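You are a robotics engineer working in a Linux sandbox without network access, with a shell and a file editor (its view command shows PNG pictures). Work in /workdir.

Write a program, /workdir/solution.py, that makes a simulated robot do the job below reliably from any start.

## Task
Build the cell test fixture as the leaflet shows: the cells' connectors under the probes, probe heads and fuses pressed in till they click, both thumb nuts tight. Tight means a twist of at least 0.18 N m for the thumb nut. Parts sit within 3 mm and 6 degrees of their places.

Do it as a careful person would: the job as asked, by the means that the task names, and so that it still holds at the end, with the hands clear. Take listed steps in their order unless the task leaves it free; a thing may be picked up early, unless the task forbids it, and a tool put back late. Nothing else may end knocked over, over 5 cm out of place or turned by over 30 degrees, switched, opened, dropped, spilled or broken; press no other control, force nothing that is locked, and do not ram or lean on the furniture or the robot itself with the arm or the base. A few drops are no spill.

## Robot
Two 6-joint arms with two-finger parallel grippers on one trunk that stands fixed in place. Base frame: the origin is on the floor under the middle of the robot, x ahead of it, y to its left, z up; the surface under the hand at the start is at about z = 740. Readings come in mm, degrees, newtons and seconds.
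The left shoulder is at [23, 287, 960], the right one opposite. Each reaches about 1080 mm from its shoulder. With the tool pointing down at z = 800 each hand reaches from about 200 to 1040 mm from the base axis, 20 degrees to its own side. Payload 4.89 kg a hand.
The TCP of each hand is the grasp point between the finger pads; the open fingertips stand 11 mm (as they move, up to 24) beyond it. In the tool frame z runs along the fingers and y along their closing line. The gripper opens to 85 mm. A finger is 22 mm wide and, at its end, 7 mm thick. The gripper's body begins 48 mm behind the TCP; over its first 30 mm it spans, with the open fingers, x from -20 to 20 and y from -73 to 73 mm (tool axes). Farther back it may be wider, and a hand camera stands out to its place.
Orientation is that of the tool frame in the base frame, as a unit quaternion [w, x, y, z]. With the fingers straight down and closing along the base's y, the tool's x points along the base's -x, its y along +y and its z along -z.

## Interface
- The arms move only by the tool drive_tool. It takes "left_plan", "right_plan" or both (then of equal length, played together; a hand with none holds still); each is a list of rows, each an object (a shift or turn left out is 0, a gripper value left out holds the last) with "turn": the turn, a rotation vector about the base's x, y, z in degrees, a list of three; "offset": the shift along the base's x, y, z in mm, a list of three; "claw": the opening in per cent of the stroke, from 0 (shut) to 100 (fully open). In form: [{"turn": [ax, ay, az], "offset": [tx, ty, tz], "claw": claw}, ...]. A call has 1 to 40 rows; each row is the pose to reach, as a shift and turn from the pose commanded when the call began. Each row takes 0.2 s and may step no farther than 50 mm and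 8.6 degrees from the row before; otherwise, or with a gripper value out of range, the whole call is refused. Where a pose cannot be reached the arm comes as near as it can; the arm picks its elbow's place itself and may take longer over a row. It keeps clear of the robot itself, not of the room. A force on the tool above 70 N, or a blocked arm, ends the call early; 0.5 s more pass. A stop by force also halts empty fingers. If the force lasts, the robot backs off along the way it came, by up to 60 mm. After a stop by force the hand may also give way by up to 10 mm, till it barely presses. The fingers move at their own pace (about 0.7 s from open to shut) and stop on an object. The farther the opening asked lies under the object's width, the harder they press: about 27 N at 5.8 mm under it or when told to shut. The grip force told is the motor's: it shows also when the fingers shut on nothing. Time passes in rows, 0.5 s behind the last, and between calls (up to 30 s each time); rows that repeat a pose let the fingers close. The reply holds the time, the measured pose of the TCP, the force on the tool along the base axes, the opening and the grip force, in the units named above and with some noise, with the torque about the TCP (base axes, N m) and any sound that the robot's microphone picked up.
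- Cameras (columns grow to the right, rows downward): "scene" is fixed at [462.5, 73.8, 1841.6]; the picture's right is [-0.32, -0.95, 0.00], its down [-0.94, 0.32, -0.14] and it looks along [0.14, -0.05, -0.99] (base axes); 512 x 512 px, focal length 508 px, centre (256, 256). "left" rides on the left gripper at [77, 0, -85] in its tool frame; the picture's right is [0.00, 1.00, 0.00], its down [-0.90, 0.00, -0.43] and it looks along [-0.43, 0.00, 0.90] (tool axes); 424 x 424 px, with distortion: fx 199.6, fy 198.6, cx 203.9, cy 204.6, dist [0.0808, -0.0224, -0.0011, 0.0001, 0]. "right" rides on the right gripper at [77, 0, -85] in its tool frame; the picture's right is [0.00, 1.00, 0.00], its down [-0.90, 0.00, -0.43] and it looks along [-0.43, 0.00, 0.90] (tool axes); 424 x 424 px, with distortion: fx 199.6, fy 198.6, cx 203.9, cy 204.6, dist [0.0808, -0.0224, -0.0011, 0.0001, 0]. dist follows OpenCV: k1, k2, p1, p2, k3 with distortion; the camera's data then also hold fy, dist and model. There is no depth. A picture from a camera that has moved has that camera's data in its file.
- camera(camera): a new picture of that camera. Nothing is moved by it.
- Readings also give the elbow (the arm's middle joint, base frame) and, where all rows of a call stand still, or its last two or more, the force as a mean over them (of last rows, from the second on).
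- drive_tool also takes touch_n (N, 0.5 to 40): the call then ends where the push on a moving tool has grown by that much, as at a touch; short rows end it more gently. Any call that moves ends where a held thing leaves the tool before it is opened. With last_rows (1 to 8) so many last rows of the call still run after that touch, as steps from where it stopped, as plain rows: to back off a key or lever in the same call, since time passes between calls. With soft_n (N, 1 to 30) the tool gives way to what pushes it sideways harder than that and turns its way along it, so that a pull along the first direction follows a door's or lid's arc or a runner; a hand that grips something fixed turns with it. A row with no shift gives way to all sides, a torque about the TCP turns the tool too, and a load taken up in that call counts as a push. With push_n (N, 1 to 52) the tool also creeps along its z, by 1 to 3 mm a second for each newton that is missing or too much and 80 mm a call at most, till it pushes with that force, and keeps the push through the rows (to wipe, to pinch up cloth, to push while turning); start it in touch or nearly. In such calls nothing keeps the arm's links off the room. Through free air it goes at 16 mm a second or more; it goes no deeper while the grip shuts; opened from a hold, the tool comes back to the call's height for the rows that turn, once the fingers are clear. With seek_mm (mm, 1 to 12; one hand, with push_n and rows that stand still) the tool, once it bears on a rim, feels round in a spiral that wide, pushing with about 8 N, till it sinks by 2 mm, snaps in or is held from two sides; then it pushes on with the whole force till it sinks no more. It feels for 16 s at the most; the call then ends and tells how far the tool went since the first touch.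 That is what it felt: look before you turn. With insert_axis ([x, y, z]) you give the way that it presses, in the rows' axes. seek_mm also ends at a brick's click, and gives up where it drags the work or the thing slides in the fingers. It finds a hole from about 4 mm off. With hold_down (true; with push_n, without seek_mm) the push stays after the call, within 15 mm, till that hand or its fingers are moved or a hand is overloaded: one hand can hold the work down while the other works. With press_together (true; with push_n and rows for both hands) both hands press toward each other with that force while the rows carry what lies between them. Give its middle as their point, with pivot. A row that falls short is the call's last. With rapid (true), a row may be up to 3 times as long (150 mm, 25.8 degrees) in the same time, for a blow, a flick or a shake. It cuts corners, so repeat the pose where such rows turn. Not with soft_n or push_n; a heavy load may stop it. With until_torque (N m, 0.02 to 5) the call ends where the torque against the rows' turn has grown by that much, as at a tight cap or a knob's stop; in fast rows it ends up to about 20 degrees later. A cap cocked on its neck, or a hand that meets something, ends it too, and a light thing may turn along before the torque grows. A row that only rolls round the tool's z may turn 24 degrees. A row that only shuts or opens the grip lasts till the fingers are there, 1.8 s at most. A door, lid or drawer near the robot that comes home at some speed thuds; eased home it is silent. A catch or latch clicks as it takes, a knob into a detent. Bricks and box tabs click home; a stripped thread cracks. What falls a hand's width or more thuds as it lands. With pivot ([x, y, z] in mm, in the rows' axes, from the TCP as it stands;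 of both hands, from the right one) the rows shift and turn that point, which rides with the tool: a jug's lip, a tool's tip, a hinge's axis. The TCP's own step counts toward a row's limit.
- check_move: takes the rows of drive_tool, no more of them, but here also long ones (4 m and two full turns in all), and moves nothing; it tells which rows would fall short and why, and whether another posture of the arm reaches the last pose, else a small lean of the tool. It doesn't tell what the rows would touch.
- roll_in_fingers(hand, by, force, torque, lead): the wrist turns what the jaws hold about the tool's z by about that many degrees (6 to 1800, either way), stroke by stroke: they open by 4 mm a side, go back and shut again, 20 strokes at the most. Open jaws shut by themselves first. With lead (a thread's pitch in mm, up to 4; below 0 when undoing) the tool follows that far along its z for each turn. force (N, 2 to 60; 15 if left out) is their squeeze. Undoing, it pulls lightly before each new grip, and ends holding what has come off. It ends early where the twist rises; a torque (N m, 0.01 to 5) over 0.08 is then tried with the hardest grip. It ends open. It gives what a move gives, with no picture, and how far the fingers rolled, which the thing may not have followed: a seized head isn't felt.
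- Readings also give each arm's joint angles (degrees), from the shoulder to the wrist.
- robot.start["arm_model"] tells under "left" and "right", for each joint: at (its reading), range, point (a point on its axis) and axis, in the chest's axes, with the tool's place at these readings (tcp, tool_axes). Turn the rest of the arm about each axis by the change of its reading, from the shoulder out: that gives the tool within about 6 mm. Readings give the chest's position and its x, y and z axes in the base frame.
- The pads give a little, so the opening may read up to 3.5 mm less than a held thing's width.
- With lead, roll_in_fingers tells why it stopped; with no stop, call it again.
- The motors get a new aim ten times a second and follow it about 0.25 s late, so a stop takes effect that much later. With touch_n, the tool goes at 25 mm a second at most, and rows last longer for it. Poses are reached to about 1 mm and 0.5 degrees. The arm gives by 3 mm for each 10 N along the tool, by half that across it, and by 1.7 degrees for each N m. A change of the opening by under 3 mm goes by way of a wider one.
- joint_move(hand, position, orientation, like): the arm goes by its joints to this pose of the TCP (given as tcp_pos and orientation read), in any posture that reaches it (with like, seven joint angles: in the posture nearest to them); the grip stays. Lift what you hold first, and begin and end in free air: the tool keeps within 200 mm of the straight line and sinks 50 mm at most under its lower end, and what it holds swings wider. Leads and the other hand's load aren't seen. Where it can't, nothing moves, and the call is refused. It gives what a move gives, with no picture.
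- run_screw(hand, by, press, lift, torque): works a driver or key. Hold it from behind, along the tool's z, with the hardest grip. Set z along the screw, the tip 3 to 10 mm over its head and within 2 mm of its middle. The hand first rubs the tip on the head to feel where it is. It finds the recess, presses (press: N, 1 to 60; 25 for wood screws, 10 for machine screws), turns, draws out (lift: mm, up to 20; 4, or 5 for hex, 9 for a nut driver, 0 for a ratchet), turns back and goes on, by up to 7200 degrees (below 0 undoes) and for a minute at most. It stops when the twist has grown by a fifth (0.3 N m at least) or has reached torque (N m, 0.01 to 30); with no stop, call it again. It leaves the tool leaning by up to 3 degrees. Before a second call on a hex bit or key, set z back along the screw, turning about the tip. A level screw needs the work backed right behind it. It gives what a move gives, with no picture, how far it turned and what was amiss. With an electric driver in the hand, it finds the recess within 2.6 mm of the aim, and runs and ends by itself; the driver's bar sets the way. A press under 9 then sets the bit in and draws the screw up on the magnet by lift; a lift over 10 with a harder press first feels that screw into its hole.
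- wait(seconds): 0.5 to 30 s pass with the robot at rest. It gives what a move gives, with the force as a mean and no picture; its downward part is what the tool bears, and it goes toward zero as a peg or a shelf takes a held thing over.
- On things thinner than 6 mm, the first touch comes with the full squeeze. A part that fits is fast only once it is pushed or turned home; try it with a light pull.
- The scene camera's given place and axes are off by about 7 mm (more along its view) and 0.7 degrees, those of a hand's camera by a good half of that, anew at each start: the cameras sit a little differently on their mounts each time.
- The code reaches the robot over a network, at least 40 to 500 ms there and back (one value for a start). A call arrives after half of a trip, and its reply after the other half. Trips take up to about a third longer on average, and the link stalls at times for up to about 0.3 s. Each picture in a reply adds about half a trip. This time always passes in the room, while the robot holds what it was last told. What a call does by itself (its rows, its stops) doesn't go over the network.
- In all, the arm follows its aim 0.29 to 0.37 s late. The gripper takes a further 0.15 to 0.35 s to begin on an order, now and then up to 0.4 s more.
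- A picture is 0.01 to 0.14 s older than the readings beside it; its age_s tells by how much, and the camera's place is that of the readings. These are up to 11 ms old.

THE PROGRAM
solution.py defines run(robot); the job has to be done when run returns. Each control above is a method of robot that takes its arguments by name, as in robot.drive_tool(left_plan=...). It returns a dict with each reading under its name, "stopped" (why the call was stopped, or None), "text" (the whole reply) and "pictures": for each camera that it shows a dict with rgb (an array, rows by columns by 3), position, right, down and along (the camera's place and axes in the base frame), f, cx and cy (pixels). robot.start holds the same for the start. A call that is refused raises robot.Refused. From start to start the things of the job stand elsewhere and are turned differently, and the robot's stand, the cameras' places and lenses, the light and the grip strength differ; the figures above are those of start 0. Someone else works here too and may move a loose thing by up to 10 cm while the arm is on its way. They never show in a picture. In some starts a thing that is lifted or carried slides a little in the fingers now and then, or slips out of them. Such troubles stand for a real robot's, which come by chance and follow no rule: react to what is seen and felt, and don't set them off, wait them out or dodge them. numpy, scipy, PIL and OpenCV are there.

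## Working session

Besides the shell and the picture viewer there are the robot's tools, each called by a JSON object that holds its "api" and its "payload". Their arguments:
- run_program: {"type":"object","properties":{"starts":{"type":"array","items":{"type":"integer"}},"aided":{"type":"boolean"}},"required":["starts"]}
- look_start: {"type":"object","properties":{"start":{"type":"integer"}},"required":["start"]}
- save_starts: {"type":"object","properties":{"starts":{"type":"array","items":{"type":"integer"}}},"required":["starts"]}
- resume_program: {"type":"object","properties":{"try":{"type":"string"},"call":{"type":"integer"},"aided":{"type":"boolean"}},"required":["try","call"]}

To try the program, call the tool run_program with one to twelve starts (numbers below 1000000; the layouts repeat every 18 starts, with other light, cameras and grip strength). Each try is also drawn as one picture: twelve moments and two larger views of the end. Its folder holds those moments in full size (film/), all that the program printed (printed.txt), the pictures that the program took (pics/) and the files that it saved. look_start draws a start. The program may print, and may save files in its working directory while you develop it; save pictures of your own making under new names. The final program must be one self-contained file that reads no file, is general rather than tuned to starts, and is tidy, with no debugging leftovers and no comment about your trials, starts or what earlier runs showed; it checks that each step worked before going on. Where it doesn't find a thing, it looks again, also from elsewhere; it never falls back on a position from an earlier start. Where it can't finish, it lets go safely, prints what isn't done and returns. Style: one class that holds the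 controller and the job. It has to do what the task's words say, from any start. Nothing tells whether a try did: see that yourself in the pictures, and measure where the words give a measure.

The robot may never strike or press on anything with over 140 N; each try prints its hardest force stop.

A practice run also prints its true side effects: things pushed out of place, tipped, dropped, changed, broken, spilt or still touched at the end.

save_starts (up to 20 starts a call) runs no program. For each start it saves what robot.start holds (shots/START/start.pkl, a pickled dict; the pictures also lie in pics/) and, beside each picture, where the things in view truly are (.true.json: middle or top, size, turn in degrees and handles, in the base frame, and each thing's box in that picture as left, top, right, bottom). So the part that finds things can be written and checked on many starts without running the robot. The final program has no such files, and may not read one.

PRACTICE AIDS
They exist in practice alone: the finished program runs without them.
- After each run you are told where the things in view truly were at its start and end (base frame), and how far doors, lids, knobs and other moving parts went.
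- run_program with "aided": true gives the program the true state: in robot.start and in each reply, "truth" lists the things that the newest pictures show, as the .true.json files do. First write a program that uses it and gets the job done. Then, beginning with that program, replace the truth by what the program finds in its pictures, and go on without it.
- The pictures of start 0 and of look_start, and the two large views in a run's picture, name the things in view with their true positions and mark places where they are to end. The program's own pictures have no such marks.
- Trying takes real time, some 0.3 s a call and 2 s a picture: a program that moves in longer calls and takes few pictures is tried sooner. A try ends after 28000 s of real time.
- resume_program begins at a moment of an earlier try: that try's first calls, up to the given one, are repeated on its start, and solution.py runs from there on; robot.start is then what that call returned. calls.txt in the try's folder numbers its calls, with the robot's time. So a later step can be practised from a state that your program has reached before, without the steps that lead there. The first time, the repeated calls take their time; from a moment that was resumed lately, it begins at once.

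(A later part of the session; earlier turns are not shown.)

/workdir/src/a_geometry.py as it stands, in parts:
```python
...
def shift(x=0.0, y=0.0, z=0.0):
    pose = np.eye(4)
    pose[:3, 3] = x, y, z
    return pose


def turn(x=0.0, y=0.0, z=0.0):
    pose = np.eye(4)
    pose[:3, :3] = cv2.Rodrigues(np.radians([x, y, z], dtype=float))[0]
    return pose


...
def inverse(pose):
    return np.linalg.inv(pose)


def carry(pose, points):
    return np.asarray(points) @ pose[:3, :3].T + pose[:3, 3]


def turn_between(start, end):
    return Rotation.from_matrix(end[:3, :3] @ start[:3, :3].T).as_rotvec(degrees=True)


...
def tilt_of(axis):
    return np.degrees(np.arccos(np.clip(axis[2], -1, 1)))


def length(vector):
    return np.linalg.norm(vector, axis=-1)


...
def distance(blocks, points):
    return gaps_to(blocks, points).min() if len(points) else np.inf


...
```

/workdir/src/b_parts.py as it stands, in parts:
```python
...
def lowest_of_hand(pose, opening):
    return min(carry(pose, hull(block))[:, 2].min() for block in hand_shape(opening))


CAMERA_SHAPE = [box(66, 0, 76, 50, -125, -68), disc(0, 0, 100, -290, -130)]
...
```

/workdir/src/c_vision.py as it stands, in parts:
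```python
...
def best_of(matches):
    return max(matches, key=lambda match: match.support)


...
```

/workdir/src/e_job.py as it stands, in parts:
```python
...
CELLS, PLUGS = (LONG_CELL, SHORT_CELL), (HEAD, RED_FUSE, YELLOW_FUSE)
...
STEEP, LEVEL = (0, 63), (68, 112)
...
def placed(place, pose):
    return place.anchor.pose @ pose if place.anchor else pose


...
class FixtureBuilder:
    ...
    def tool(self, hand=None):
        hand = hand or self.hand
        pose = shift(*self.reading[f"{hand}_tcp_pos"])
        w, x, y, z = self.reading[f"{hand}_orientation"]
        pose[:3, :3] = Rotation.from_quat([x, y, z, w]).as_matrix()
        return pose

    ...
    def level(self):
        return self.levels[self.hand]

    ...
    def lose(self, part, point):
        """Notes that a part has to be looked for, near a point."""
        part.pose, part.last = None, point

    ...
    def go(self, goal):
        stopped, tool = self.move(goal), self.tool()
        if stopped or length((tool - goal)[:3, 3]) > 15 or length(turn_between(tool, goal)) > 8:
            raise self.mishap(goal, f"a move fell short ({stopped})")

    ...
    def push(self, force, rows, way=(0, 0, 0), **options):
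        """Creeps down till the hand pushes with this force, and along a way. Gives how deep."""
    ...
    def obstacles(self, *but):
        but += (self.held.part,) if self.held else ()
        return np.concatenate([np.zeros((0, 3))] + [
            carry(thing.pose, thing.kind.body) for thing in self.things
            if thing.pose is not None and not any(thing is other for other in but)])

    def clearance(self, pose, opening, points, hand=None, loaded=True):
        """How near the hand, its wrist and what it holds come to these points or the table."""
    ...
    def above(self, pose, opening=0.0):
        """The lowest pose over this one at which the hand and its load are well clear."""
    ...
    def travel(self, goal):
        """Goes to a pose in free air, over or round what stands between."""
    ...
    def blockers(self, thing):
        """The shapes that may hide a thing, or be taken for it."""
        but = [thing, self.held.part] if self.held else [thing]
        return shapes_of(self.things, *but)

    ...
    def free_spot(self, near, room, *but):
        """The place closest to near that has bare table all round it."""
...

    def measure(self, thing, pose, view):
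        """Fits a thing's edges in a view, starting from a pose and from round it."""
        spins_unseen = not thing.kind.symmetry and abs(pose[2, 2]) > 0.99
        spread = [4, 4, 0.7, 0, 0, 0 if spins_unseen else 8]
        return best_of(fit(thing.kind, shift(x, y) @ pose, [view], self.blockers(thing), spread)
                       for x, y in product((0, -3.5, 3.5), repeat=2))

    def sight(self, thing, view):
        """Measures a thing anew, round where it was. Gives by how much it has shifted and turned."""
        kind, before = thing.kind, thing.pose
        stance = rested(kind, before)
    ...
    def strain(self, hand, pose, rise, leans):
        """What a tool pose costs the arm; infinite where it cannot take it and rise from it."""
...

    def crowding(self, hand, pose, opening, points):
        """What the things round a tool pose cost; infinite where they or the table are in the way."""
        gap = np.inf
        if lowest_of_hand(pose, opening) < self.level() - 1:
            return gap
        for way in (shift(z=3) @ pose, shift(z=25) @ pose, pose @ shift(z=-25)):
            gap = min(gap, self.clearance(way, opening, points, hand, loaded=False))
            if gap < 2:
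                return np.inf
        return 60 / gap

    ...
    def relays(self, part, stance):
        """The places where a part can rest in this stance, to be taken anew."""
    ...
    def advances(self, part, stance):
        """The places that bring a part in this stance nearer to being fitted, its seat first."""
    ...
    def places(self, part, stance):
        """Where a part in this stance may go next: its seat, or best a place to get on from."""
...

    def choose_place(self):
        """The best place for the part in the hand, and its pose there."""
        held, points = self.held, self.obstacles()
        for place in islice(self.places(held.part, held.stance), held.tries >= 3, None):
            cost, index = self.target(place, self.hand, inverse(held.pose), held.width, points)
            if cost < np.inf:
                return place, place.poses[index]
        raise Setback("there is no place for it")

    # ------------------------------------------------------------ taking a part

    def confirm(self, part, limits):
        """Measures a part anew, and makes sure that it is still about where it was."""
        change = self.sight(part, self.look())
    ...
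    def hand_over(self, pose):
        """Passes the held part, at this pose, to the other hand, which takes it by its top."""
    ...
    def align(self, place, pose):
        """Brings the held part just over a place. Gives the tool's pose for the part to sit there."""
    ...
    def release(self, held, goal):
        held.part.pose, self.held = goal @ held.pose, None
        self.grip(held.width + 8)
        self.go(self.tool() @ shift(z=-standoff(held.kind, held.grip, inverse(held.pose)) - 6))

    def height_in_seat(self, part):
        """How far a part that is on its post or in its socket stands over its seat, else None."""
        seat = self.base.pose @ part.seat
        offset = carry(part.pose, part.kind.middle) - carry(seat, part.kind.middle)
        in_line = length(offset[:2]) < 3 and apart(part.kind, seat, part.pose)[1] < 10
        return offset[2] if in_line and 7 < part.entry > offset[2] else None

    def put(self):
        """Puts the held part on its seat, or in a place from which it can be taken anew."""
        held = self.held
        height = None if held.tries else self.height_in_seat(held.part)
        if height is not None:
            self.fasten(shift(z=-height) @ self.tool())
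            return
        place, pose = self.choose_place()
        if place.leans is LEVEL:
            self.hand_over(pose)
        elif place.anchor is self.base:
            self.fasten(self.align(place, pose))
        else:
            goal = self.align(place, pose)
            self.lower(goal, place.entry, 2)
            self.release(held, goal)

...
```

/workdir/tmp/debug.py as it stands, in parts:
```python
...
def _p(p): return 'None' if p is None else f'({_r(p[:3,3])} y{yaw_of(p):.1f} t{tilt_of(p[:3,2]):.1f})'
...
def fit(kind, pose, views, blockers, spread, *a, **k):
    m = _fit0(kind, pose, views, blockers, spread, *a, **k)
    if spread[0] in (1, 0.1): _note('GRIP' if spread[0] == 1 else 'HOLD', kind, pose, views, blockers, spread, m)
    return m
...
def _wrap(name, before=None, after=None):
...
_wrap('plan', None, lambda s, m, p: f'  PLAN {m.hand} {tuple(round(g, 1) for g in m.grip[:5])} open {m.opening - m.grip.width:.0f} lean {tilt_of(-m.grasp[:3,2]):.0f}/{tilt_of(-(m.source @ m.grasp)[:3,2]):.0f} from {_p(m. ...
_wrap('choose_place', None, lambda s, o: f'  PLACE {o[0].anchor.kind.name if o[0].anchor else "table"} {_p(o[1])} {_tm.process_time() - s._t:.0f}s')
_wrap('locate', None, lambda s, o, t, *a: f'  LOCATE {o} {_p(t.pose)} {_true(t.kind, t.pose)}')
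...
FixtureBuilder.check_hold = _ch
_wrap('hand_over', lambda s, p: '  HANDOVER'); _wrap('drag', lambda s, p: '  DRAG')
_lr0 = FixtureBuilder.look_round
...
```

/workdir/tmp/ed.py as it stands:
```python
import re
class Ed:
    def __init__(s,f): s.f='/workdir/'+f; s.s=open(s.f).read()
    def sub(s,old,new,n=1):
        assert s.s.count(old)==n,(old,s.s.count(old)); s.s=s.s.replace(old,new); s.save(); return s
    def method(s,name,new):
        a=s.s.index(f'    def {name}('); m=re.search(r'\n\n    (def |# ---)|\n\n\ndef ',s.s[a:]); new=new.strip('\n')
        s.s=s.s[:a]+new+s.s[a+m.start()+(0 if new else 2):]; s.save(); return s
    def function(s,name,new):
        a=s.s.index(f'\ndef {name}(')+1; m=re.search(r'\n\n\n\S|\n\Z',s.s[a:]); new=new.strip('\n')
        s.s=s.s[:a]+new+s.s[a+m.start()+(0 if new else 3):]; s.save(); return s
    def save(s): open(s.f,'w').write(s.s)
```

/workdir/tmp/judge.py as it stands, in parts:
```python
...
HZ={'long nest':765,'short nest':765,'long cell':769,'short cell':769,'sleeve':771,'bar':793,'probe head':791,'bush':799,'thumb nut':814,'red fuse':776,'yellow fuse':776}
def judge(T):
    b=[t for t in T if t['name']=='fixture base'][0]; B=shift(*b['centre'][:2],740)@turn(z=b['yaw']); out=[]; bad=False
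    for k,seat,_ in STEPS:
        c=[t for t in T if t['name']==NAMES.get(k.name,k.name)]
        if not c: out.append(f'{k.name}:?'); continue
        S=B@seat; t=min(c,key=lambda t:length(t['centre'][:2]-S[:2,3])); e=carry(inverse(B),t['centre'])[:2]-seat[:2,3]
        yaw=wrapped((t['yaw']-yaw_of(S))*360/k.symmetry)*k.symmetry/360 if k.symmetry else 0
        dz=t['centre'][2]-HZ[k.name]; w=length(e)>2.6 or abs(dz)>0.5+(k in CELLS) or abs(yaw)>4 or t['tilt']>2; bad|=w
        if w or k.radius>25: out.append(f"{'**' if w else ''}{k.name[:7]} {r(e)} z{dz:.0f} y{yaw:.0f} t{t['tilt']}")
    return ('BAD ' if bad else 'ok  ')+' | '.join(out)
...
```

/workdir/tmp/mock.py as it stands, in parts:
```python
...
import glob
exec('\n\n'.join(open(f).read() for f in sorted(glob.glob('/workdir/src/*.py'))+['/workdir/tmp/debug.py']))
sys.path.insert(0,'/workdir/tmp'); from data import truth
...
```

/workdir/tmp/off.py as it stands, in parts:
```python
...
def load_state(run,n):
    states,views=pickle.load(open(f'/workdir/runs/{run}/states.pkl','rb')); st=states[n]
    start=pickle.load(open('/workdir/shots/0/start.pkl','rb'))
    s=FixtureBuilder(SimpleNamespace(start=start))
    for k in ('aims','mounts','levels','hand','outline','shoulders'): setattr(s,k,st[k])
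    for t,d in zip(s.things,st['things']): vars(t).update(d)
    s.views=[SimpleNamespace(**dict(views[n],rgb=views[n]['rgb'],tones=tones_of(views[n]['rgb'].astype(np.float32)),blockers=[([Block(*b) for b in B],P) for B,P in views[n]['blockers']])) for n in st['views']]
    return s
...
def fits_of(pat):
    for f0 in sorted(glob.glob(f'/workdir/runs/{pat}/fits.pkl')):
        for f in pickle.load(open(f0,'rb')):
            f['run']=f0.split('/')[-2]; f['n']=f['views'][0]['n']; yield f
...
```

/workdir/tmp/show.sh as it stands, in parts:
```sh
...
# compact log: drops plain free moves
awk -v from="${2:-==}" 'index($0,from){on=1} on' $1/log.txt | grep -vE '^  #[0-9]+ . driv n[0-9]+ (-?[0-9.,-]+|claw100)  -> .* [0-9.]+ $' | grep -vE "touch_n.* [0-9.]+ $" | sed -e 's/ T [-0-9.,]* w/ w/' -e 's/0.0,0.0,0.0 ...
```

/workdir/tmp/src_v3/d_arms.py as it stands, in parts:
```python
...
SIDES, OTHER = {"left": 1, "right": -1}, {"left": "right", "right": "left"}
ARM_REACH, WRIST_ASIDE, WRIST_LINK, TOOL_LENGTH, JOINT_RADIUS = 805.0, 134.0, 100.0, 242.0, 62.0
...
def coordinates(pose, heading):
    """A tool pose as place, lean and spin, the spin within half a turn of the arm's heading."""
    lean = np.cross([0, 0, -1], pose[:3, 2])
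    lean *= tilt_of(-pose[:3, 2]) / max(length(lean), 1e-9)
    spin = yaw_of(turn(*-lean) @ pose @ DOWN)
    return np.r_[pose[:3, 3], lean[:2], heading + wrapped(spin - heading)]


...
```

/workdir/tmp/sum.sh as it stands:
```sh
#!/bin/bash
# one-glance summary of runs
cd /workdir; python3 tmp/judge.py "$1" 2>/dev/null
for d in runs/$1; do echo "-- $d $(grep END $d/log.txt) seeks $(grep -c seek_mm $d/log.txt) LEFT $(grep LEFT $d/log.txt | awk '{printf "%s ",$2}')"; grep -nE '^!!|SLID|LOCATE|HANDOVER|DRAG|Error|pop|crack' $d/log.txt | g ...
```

```bash
cd /workdir; sed -n '205,300p' runs/016_start1/log.txt | sed -e 's/ T [-0-9.,]* w/ w/' | cut -c1-210; cat > tmp/t_noplace.py <<'E'
exec(open('/workdir/tmp/off.py').read())
s=load_state('016_start1',265); f=[f for f in fits_of('016_start1') if f['tag']=='GRIP'][-1]; part=s.parts[3]; s.hand='left'
pose=inverse(f['tool'])@f['out']
for place in islice(s.advances(part,np.eye(4)),1), islice(s.relays(part,np.eye(4)),1):
    pl=next(place); T=[placed(pl,q)@inverse(pose) for q in pl.poses]
    print([round(s.strain('left',t,15,pl.leans)) if s.strain('left',t,15,pl.leans)<1e9 else None for t in T], lowest_of_hand(T[0],45.9)-s.level())
E
python3 tmp/t_noplace.py
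```

```text
  #175 l driv n2 claw0  -> 512.3,-61.1,762.9 F 0.1,0.1,2.7 w 36.8 29.0 
    GRIP long cell v176 (511.8,-61.5,739.7 y-116.1 t0.2) sup 0.98 d 0.3,0.3,-0.1 rot 0.0,0.1,0.1 err -0.2,0.5,0.1 yaw -0.1 tilt 0
  PLACE base (-45.0,9.5,27.0 y90.0 t0.0) 0s
  #177 l driv n3 -0.3,0.3,55.7  -> 511.2,-61.5,818.0 F 0.4,0.6,0.9 w 36.8 28.5 
  #178 l driv n3 -0.6,-0.2,50.1  -> 511.0,-61.7,867.8 F -0.2,0.6,-0.9 w 36.8 28.7 
  #179 l driv n11 123.1,144.3,0.3  -> 615.0,60.1,870.1 F -1.2,-1.4,1.1 w 2.5 1.6 stopped in row 11 (left hand): the held thing left the tool; the commanded pose is now the measured one
!! long cell: it slipped out of the fingers
== long cell at #179 t=370.4 cpu 64
  #180 l driv n2 claw100  -> 614.7,60.3,869.3 F -0.2,-0.3,0.0 w 85.0 0.1 
  #181 l driv n21 -0.3,0.1,-29.6  -> 616.4,61.4,839.4 F 0.3,0.0,0.4 w 85.0 0.0 
  #183 l driv n18 -0.9,-0.5,0.4  -> 614.4,60.6,840.0 F 0.1,-0.2,0.0 w 85.0 0.1 
  #185 l driv n18 0.1,-0.1,0.1  -> 614.5,59.2,840.8 F 0.1,0.6,-0.3 w 85.0 0.1 
    search long cell span 170 0.67 (591.0,-31.5,740.1 y161.8 t0.0)
    recognise 17s sup 0.95
  LOCATE True (590.3,-32.1,743.0 y161.2 t180.0) err -0.7,-1.1,-1.4 yaw 0.2 tilt 180
  PLAN left (90, 37.0, 1.6, 0, -0.6) open 14 lean 180/0 from (590.3,-32.1,743.0 y161.2 t180.0) 0s
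  #187 l driv n17 -18.6,-93.8,0.3  -> 595.5,-33.7,840.7 F -0.1,-0.3,0.1 w 85.0 0.1 
  #188 l driv n2 0.2,-0.2,-35.0  -> 596.3,-34.6,805.4 F 0.2,0.6,0.2 w 85.0 0.1 
  #189 l driv n2 claw60  -> 596.3,-34.6,805.5 F 0.3,-0.8,0.3 w 51.0 0.1 
    fit long cell v190 (591.2,-31.0,743.7 y161.5 t180.0) sup 0.95 d -0.5,1.4,-0.7 rot 0.0,0.0,-0.3 err 0.2,-0.0,-0.7 yaw 0.5 tilt 180
  #191 l driv n2 0.8,1.4,-31.3  -> 597.5,-34.1,774.1 F 0.0,-0.5,-0.8 w 51.0 0.0 
    fit long cell v192 (592.3,-31.3,743.2 y161.5 t180.0) sup 0.98 d -1.1,0.1,0.5 rot 0.0,0.0,0.0 err 1.3,-0.3,-1.2 yaw 0.5 tilt 180
  #193 l driv n2 0.8,0.3,-12.9 {'touch_n': 6} -> 598.3,-32.9,761.8 F 0.5,0.3,0.4 w 51.0 0.1 
  #194 l driv n2 -0.2,-0.1,-0.8 {'touch_n': 6} -> 597.4,-33.6,761.0 F -0.3,-0.5,0.0 w 51.0 0.0 
  #195 l driv n2 claw0  -> 597.4,-33.6,762.8 F -1.0,-1.9,4.5 w 36.7 28.8 
    GRIP long cell v196 (592.1,-31.8,743.4 y161.6 t179.8) sup 0.86 d -0.0,0.0,-0.1 rot 0.0,-0.3,0.0 err 1.1,0.1,-1.1 yaw 0.6 tilt 180
  PLACE table (520.0,0.0,990.1 y-52.0 t90.0) 0s
  HANDOVER
  #197 l driv n3 -0.3,-0.2,57.8  -> 595.8,-34.2,819.2 F 0.2,-0.5,0.2 w 0.1 20.4 stopped in row 3 (left hand): the held thing left the tool; the commanded pose is now the measured one
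!! long cell: it slipped out of the fingers
== long cell at #197 t=425.2 cpu 86
  #198 l driv n2 claw100  -> 595.8,-34.2,819.2 F 1.2,0.2,0.1 w 84.9 0.0 
  #199 l driv n19 -5.2,1.7,20.9  -> 590.8,-33.1,840.3 F 0.5,0.0,0.1 w 84.9 0.1 
  #201 l driv n18 -0.1,0.3,-0.1  -> 590.3,-32.4,839.4 F -0.3,-0.6,0.2 w 84.9 0.0 
  #203 l driv n18 0.1,-0.0,0.4  -> 590.7,-32.2,840.4 F 0.9,-0.6,0.4 w 84.9 0.0 
    search long cell span 170 0.66 (588.1,-31.7,740.1 y-17.7 t0.0)
    recognise 18s sup 0.91
  LOCATE True (589.8,-31.8,744.6 y-17.4 t180.0) err 0.8,0.2,0.2 yaw 179.6 tilt 180
  PLAN left (90, 37.0, 1.6, 0, -0.6) open 14 lean 180/0 from (589.8,-31.8,744.6 y-17.4 t180.0) 0s
  #205 l driv n16 -6.6,2.3,-34.5  -> 584.2,-29.8,806.9 F 0.0,0.4,-0.3 w 84.9 0.0 
  #206 l driv n2 claw60  -> 584.2,-29.9,806.9 F 1.3,0.4,0.0 w 50.9 0.0 
    fit long cell v207 (589.4,-31.3,744.8 y-17.1 t180.0) sup 0.95 d 0.5,0.4,-0.2 rot -0.0,-0.0,-0.3 err 0.4,0.7,0.4 yaw 179.9 tilt 180
  #208 l driv n2 -0.4,0.4,-30.9  -> 583.2,-30.7,774.3 F -0.4,-0.1,0.5 w 50.9 0.0 
    fit long cell v209 (589.7,-31.5,744.6 y-17.2 t180.0) sup 0.94 d -0.3,-0.1,0.2 rot 0.0,0.0,0.1 err 0.7,0.5,0.1 yaw 179.8 tilt 180
  #210 l driv n2 0.5,0.4,-12.2 {'touch_n': 6} -> 584.2,-30.6,762.1 F 0.3,0.1,0.8 w 50.9 0.0 
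  #211 l driv n2 claw0  -> 584.2,-30.2,762.9 F -0.5,-1.2,0.4 w 37.2 28.7 
    GRIP long cell v212 (589.7,-31.6,744.5 y-17.4 t180.0) sup 0.80 d -0.0,0.4,0.0 rot 0.0,-0.0,0.1 err 0.7,0.4,0.1 yaw 179.6 tilt 180
  PLACE table (520.0,0.0,990.1 y64.6 t90.0) 0s
  HANDOVER
  #213 l driv n3 0.1,-0.3,55.6  -> 584.1,-27.8,819.0 F 0.2,-0.6,0.1 w 37.2 29.2 
  #214 l driv n6 -0.1,1.2,165.8  -> 582.7,-27.2,984.7 F -0.7,0.3,-0.7 w 37.2 28.7 
  #215 l driv n18 -75.0,41.7,-0.1  -> 509.9,13.7,984.4 F -0.2,0.2,-0.2 w 36.8 28.3 
    HOLD long cell v216 (521.6,-0.6,989.9 y-50.0 t90.3) sup 0.85 d 0.1,-0.0,0.0 rot -0.0,-0.0,0.0 err -0.9,0.5,0.9 yaw 178.0 tilt 92
  #217 r driv n20 173.1,377.2,-0.2  -> 601.1,-104.0,1019.4 F 0.6,0.5,0.0 w 85.0 0.1 
  #218 r driv n3 0.6,0.5,-63.9  -> 600.0,-102.5,955.3 F 0.5,0.3,-0.1 w 85.0 0.0 
  #219 r driv n2 claw60  -> 600.0,-102.5,955.5 F 0.5,0.7,0.2 w 51.2 0.0 
  #220 r driv n3 -45.3,58.7,0.4  -> 555.8,-44.3,955.5 F -1.1,0.5,0.8 w 51.2 0.0 
  #221 r driv n2 -21.0,26.8,0.4 {'touch_n': 6} -> 534.0,-18.5,956.5 F -0.6,-0.4,-0.8 w 51.2 0.0 
  #222 r driv n2 -0.2,1.4,0.2 {'touch_n': 6} -> 534.0,-16.2,956.2 F 0.2,-0.1,-1.1 w 51.2 0.1 
  #223 r driv n2 claw0  -> 534.0,-16.3,956.2 F -0.5,-0.4,0.1 w 37.2 28.4 
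    GRIP long cell v224 (521.7,-0.1,989.0 y-71.7 t90.6) sup 0.59 d -1.0,0.5,0.3 rot 0.0,0.3,0.0 err -0.8,2.0,-0.0 yaw 157.3 tilt 92
  #225 l driv n2 claw60  -> 510.2,13.8,984.0 F 0.1,-0.3,-0.2 w 50.8 0.1 
  #226 l driv n4 -54.9,70.4,0.2  -> 457.7,80.7,985.0 F -0.7,0.5,0.3 w 50.8 0.0 left hand out of reach, approached as far as the arm can: row 3 (row 3: joint 4 at its end (1 is at the shoulder); short by 6.0 mm 
  #227 l driv n2 0.0,0.0,35.1  -> 457.3,78.8,1019.1 F 0.0,-0.2,-0.2 w 50.8 0.0 
  #228 l driv n20 -27.5,400.2,0.5  -> 428.4,479.6,1020.9 F -0.2,-0.3,0.5 w 50.8 0.0 
  PLACE table (542.5,-77.5,740.2 y-150.0 t0.0) 5s
  #229 r driv n23 35.3,-43.3,-0.2  -> 569.9,-58.4,955.3 F 0.2,0.3,-0.7 w 37.2 28.2 
  #230 r driv n2 1.6,-2.0,-0.0  -> 571.6,-60.8,956.0 F 0.3,-0.3,0.3 w 37.2 27.9 
  #231 r driv n5 -0.3,-0.4,-138.3  -> 569.5,-61.0,818.0 F -0.6,-0.7,-0.2 w 37.2 28.8 
    HOLD long cell v232 (541.2,-76.8,797.3 y-150.0 t0.1) sup 0.71 d -0.2,0.0,0.0 rot 0.0,0.0,0.0 err 0.2,0.2,-1.2 yaw 180.0 tilt 2
  #233 r driv n3 0.7,-0.3,-48.0  -> 571.2,-61.4,769.4 F 0.0,-0.1,-0.4 w 37.2 28.9 
    HOLD long cell v234 (542.8,-77.1,748.7 y-150.0 t0.1) sup 0.70 d -0.1,0.0,0.0 rot 0.0,0.0,0.0 err -0.2,-0.1,-1.8 yaw 180.0 tilt 2
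  #235 r driv n2 -0.1,-0.1,-3.8 {'touch_n': 6} -> 571.3,-61.2,766.7 F -0.5,-0.2,0.8 w 36.5 28.0 
  #236 r driv n9 0.0,0.0,0.0 {'push_n': 5} -> 571.5,-60.8,762.9 F -2.3,-0.7,5.0 w 36.5 28.6 
  LEFT 2.0
  #237 r driv n2 claw53  -> 571.4,-60.8,763.0 F -0.5,0.2,0.0 w 45.1 0.1 
  #238 r driv n2 -0.1,-0.1,23.3  -> 571.3,-60.2,784.3 F 0.0,-0.5,0.0 w 45.1 0.1 
== long cell at #238 t=533.0 cpu 116
  PLAN right (90, 37.0, 1.6, 0, -0.6) open 14 lean 0/0 from (542.5,-77.5,740.2 y-150.0 t0.0) 0s
  #239 r driv n2 -0.0,0.3,32.7  -> 570.2,-62.0,816.3 F 0.8,0.6,-0.1 w 45.1 0.2 
  #240 r driv n2 -28.2,-16.4,-0.9  -> 541.9,-76.8,814.8 F -0.3,-0.7,0.2 w 45.1 0.0 
  #241 r driv n2 claw60  -> 541.9,-76.7,815.0 F -0.1,-0.6,-0.5 w 51.1 0.0 
    fit long cell v242 (543.2,-77.0,740.1 y-150.4 t0.0) sup 0.77 d -0.9,0.1,0.1 rot 0.0,0.0,0.4 err 0.2,0.0,0.5 yaw 179.6 tilt 0
  #243 r driv n2 1.0,0.1,-39.8  -> 542.3,-76.4,775.1 F 0.1,-0.1,-0.4 w 51.1 0.0 
    fit long cell v244 (545.1,-75.9,738.7 y-149.6 t0.0) sup 0.70 d -2.2,0.0,1.3 rot -0.0,0.0,-0.8 err 2.1,1.1,-0.8 yaw -179.6 tilt 0
    search long cell span 20 0.77 (543.9,-76.3,740.1 y29.6 t0.0)
    fit long cell v244 (543.6,-76.5,740.0 y29.2 t0.0) sup 0.98 d 0.4,-0.1,0.1 rot -0.0,-0.0,0.3 err 0.6,0.5,0.4 yaw -0.8 tilt 0
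!! long cell: it is not quite where it was
== long cell at #244 t=539.4 cpu 120
  PLAN right (90, 37.0, 1.6, 0, -0.6) open 14 lean 0/0 from (543.6,-76.5,740.0 y29.2 t0.0) 0s
  #245 r driv n3 -0.5,0.3,40.3  -> 542.9,-76.2,815.7 F -0.3,0.5,-0.1 w 51.1 0.1 
  #246 r driv n2 1.0,-0.2,-0.0  -> 543.7,-75.8,814.3 F -0.3,-0.2,0.0 w 51.1 0.0 
    fit long cell v247 (543.3,-76.9,740.2 y29.2 t0.0) sup 1.00 d 0.4,-0.1,-0.2 rot 0.0,0.0,-0.0 err 0.3,0.1,0.6 yaw -0.8 tilt 0
  #248 r driv n2 -0.3,-0.7,-39.3  -> 540.8,-77.8,776.3 F 0.4,0.8,-0.2 w 51.1 0.0 
    fit long cell v249 (543.4,-76.8,740.1 y29.2 t0.0) sup 0.98 d -0.2,0.0,0.1 rot 0.0,0.0,0.0 err 0.4,0.2,0.6 yaw -0.8 tilt 0
  #250 r driv n2 1.4,0.6,-12.9 {'touch_n': 6} -> 544.0,-76.3,763.6 F -0.4,0.1,-0.2 w 51.1 0.0 
[None] 26.10978420640538
[0, 1, 3, 4, 7, None, 6, 4, 2, 1, 0, 0] -1.0012209892067858
```

```bash
cd /workdir; python3 - <<'E'
exec(open('/workdir/tmp/ed.py').read())
e=Ed('src/e_job.py')
e.method('measure','''
    def measure(self, thing, pose, view):
        """Fits a thing's edges in a view, starting from a pose and from round it."""
        spins_unseen = not thing.kind.symmetry and abs(pose[2, 2]) > 0.99
        spread = [4, 4, 0.7, 0, 0, 0 if spins_unseen else 8]
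        yaws = (0, 180) if thing.kind in CELLS and pose[2, 2] > 0.9 else (0,)
        return best_of(fit(thing.kind, shift(x, y) @ pose @ turn(z=yaw), [view],
                           self.blockers(thing), spread)
                       for yaw in yaws for x, y in product((0, -3.5, 3.5), repeat=2))
''')
e.method('strain','''
    def strain(self, hand, pose, rise, leans, slack=0):
        """What a tool pose costs the arm; infinite where it cannot take it and rise from it."""
        tilt = tilt_of(-pose[:3, 2])
        outward = leans is LEVEL and pose[1, 2] * SIDES[hand] > 0
        if outward or not leans[0] <= tilt <= leans[1] + slack or abs(pose[2, 1]) > 0.75:
            return np.inf
        arm = self.arm(pose, hand)
        spare = min(arm.spare, self.arm(shift(z=rise) @ pose, hand).spare + 6)
        spin = abs(coordinates(pose, arm.heading)[5] - arm.heading)
        if spare < -slack or spin > 168 + slack - 0.4 * tilt or tilt > 25 and distance(
                CAMERA_SHAPE[:1], carry(inverse(pose), arm.joints[1:])) < JOINT_RADIUS + 10 - slack:
            return np.inf
        mishaps = sum(length((pose - other)[:3, 3]) < 150 and length(turn_between(pose, other)) < 15
                      for other in self.mishaps)
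        lean = min(tilt, abs(90 - tilt)) if leans is LEVEL else tilt
        return lean + (spin / 60) ** 2 + max(0, 30 - spare) / 4 + 40 * mishaps
''')
e.method('crowding','''
    def crowding(self, hand, pose, opening, points, slack):
        """What the things round a tool pose cost; infinite where one or the table is in the way."""
        gap = np.inf
        if lowest_of_hand(pose, opening) < self.level() - 1 - slack:
            return gap
        for way in (shift(z=3) @ pose, shift(z=25) @ pose, pose @ shift(z=-25)):
            gap = min(gap, self.clearance(way, opening, points, hand, loaded=False) + slack)
            if gap < 2:
                return np.inf
        return 60 / gap
''')
e.method('easiest','''
    def easiest(self, hand, poses, opening, points, rise, leans, costs=0, slack=0):
        """The cost and the index of the tool pose that is best to work at."""
        strains = np.array([self.strain(hand, pose, rise, leans, slack) for pose in poses]) + costs
        best = np.inf, 0
        for index in np.argsort(strains):
            if strains[index] + 2 >= best[0]:
                break
            crowding = self.crowding(hand, poses[index], opening, points, slack)
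            best = min(best, (strains[index] + crowding, index))
        return best
''')
e.method('target','''
    def target(self, place, hand, grasp, width, points, slack=0):
        """The cost and the index of the easiest pose of a place for a part in this grasp."""
        return self.easiest(hand, [placed(place, pose) @ grasp for pose in place.poses], width + 8,
                            points, place.entry + 10, place.leans, place.costs, slack)
''')
e.method('choose_place','''
    def choose_place(self):
        """The best place for the part in the hand and its pose there, if there is one.

        A real grasp is never quite the planned one, so the limits are a little wider here.
        """
        held, points = self.held, self.obstacles()
        for place in islice(self.places(held.part, held.stance), held.tries >= 3, None):
            cost, index = self.target(place, self.hand, inverse(held.pose), held.width, points, 2)
            if cost < np.inf:
                return place, place.poses[index]
        return None, None
''')
e.sub('''        if place.leans is LEVEL:
            self.hand_over(pose)''','''        if place is None or held.tries >= 6:
            self.set_down()
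        elif place.leans is LEVEL:
            self.hand_over(pose)''')
e.sub('''        else:
            goal = self.align(place, pose)
''','''        else:
            held.tries += held.tries >= 3
            goal = self.align(place, pose)
''')
e.sub('''    def height_in_seat(''','''    def set_down(self):
        """Lowers the held part onto bare table just as it is held, and lets it go."""
        held = self.held
        middle = carry(self.tool() @ held.pose, held.kind.middle)
        spot = self.free_spot(middle, held.kind.radius + 50)
        self.travel(self.above(shift(*spot - middle) @ self.tool()))
        for _ in range(3):
            if self.push(4, 30) < 20:
                break
        self.release(held, self.tool())
        self.lose(held.part, spot)

    def height_in_seat(''')
d=Ed('tmp/debug.py'); d.sub('''{_p(o[1])} {_tm.process_time() - s._t:.0f}s')''','''{_p(o[1])} {_tm.process_time() - s._t:.0f}s' if o[0] else '  PLACE none')''').sub("_wrap('drag',","_wrap('set_down', lambda s: '  SETDOWN'); _wrap('drag',")
j=Ed('tmp/judge.py'); j.sub("e=carry(inverse(B),t['centre'])[:2]-seat[:2,3]\n","e=carry(inverse(B),t['centre'])[:2]-seat[:2,3]\n        if length(e)>60 and t['centre'][2]==HZ[k.name]: continue\n")
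E
sed -i 's/HANDOVER|DRAG/HANDOVER|DRAG|SETDOWN/' tmp/sum.sh; grep -A14 -B12 -m1 'sleeve: it is not quite' runs/016_start14/log.txt | grep -v 'driv' | cut -c1-170;  grep -A4 -B8 -m1 'bar: it is not quite' runs/016_start29/log.txt | grep -v 'driv' | cut -c1-170; grep -h -B1 -A1 'seek_mm' runs/016*/log.txt | grep -B1 seek_mm | sed -e 's/ T [-0-9.,]* w/ w/' | cut -c1-250
```

```text
  PLAN right (90, 18, 18, 0, 1.5) open 14 lean 0/0 from (624.0,46.2,740.3 y90.0 t0.0) 0s
    fit sleeve v165 (624.0,46.2,740.3 y90.0 t0.0) sup 0.00 d 0.0,0.0,0.0 rot 0.0,0.0,0.0 err -7.0,48.2,0.3 yaw 0.0 tilt 0
    search sleeve span 20 0.18 (604.5,51.7,740.3 y90.0 t0.0)
    fit sleeve v165 (601.5,55.2,740.3 y90.0 t0.0) sup 0.02 d -3.5,3.0,0.0 rot -0.0,-0.0,0.0 err 27.5,-47.8,0.3 yaw 0.0 tilt 0
    search sleeve span 130 0.32 (630.5,-1.3,740.3 y90.0 t0.0)
    fit sleeve v165 (630.8,-1.5,740.3 y90.0 t0.0) sup 0.85 d 0.2,-0.3,-0.0 rot 0.0,-0.0,-0.0 err -0.2,0.5,0.3 yaw 0.0 tilt 0
!! sleeve: it is not quite where it was
== sleeve at #165 t=348.9 cpu 57
  PLAN right (90, 18, 18, 0, 1.5) open 14 lean 0/0 from (630.8,-1.5,740.3 y90.0 t0.0) 1s
    fit sleeve v168 (630.6,-1.8,740.3 y90.0 t0.0) sup 0.65 d 0.3,0.3,0.0 rot -0.0,-0.0,0.0 err -0.4,0.2,0.3 yaw 0.0 tilt 0
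    search sleeve span 20 0.30 (631.3,-3.0,740.3 y90.0 t0.0)
    fit sleeve v168 (630.6,-1.7,740.3 y90.0 t0.0) sup 0.65 d -1.3,0.7,0.0 rot -0.0,-0.0,0.0 err -0.4,0.3,0.3 yaw 0.0 tilt 0
    fit sleeve v170 (630.8,-1.9,740.3 y90.0 t0.0) sup 0.70 d 0.1,-0.3,0.0 rot -0.0,-0.0,0.0 err -0.2,0.1,0.3 yaw 0.0 tilt 0
    search sleeve span 20 0.30 (631.1,-3.3,740.3 y90.0 t0.0)
    fit sleeve v170 (630.8,-1.8,740.2 y90.0 t0.0) sup 0.70 d -1.4,0.2,0.1 rot -0.0,-0.0,0.0 err -0.2,0.2,0.2 yaw 0.0 tilt 0
    GRIP sleeve v173 (630.6,-2.4,740.2 y89.7 t0.3) sup 0.30 d 0.5,-0.0,0.0 rot -0.0,-0.0,-0.0 err 0.6,0.6,0.2 yaw 0.0 tilt 1
    fit bar v212 (800.4,33.5,739.7 y73.1 t0.0) sup 0.41 d -1.4,0.1,0.2 rot -0.0,-0.0,-0.6 err 25.4,83.5,-0.6 yaw 0.1 tilt 0
    search bar span 20 0.23 (798.6,24.9,739.9 y72.5 t0.0)
    fit bar v212 (796.3,19.9,739.8 y73.0 t0.0) sup 0.46 d 5.5,0.7,0.1 rot -0.0,-0.0,-0.6 err 21.3,69.9,-0.5 yaw 0.0 tilt 0
    search bar span 130 0.61 (775.3,-50.9,739.9 y72.5 t0.0)
    fit bar v212 (775.0,-49.7,739.8 y73.0 t0.0) sup 0.95 d -1.0,0.6,0.1 rot -0.0,-0.0,-0.6 err 0.0,0.3,-0.5 yaw 0.0 tilt 0
!! bar: it is not quite where it was
== bar at #212 t=390.5 cpu 70
  PLAN right (90, 28, 5, 0, 1.5) open 14 lean 0/0 from (775.0,-49.7,739.8 y73.0 t0.0) 0s
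    fit bar v214 (774.7,-49.4,739.8 y73.0 t0.0) sup 1.00 d -0.2,0.4,-0.0 rot 0.0,0.0,0.0 err -0.3,0.6,-0.5 yaw 0.0 tilt 0
  #332 r driv n8 0.0,0.0,0.0 {'push_n': 9} -> 846.1,-49.9,826.4 F -1.6,0.3,8.6 w 21.4 25.9 
  #333 r driv n8 0.0,0.0,0.0 {'push_n': 9, 'seek_mm': 2} -> 845.6,-49.9,818.8 F 0.0,-0.2,-0.5 w 20.2 25.8 the right tool went since the first touch: [-0.5, -0.1, -7.4] | stopped in row 8 (right hand): it sank and bears again, or is held from two side
--
  #429 l driv n8 0.0,0.0,0.0 {'push_n': 9} -> 844.9,129.8,844.3 F -3.4,1.0,9.8 w 27.7 25.4 
  #430 l driv n8 0.0,0.0,0.0 {'push_n': 9, 'seek_mm': 2} -> 844.6,129.8,844.3 F 0.6,-0.7,1.1 w 27.7 25.7 the left tool went since the first touch: [-0.2, 0.0, 0.0] | stopped in row 8 (left hand): it sank and bears again, or is held from two sides; th
  #431 l driv n8 0.0,0.0,0.0 {'push_n': 9} -> 844.6,129.8,844.3 F -1.2,0.5,9.0 w 27.7 25.3 
  #432 l driv n8 0.0,0.0,0.0 {'push_n': 9, 'seek_mm': 4} -> 844.7,129.8,844.3 F -0.3,0.6,2.0 w 27.7 26.0 the left tool went since the first touch: [0.1, 0.0, 0.0] | stopped in row 8 (left hand): it sank and bears again, or is held from two sides; the
--
  #491 l driv n8 0.0,0.0,0.0 {'push_n': 9} -> 724.9,223.1,844.2 F -2.0,0.1,8.2 w 27.7 20.8 
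  #492 l driv n8 0.0,0.0,0.0 {'push_n': 9, 'seek_mm': 2} -> 724.9,223.2,844.0 F -2.6,-3.8,7.4 w 27.7 20.8 the left tool went since the first touch: [0.1, 0.0, -0.2]
--
  #338 r driv n8 0.0,0.0,0.0 {'push_n': 9} -> 693.8,-50.7,843.4 F -2.2,-0.9,8.1 w 28.1 43.5 
  #339 r driv n8 0.0,0.0,0.0 {'push_n': 9, 'seek_mm': 2} -> 693.6,-50.8,843.4 F 1.0,1.6,0.8 w 28.1 44.1 the right tool went since the first touch: [-0.2, -0.1, 0.0] | stopped in row 8 (right hand): it sank and bears again, or is held from two sides; 
  #340 r driv n8 0.0,0.0,0.0 {'push_n': 9} -> 693.6,-50.8,843.4 F -2.9,-1.8,10.5 w 28.1 43.5 
  #341 r driv n8 0.0,0.0,0.0 {'push_n': 9, 'seek_mm': 4} -> 693.5,-50.9,843.3 F -0.1,0.8,0.3 w 28.1 43.7 the right tool went since the first touch: [-0.1, -0.1, -0.1] | stopped in row 8 (right hand): it sank and bears again, or is held from two sides
--
  #366 r driv n8 0.0,0.0,0.0 {'push_n': 9} -> 694.4,129.2,843.4 F -4.2,-0.6,8.9 w 27.6 43.9 
  #367 r driv n8 0.0,0.0,0.0 {'push_n': 9, 'seek_mm': 2} -> 694.1,129.1,843.4 F 0.6,0.6,1.5 w 27.6 44.0 the right tool went since the first touch: [-0.3, -0.1, 0.0] | stopped in row 8 (right hand): it sank and bears again, or is held from two sides; 
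  #368 r driv n8 0.0,0.0,0.0 {'push_n': 9} -> 694.1,129.1,843.4 F -1.7,-1.5,8.9 w 27.6 43.9 
  #369 r driv n8 0.0,0.0,0.0 {'push_n': 9, 'seek_mm': 4} -> 693.9,129.0,843.4 F -0.5,-0.2,0.9 w 27.6 43.7 the right tool went since the first touch: [-0.2, -0.1, 0.0] | stopped in row 8 (right hand): it sank and bears again, or is held from two sides
```

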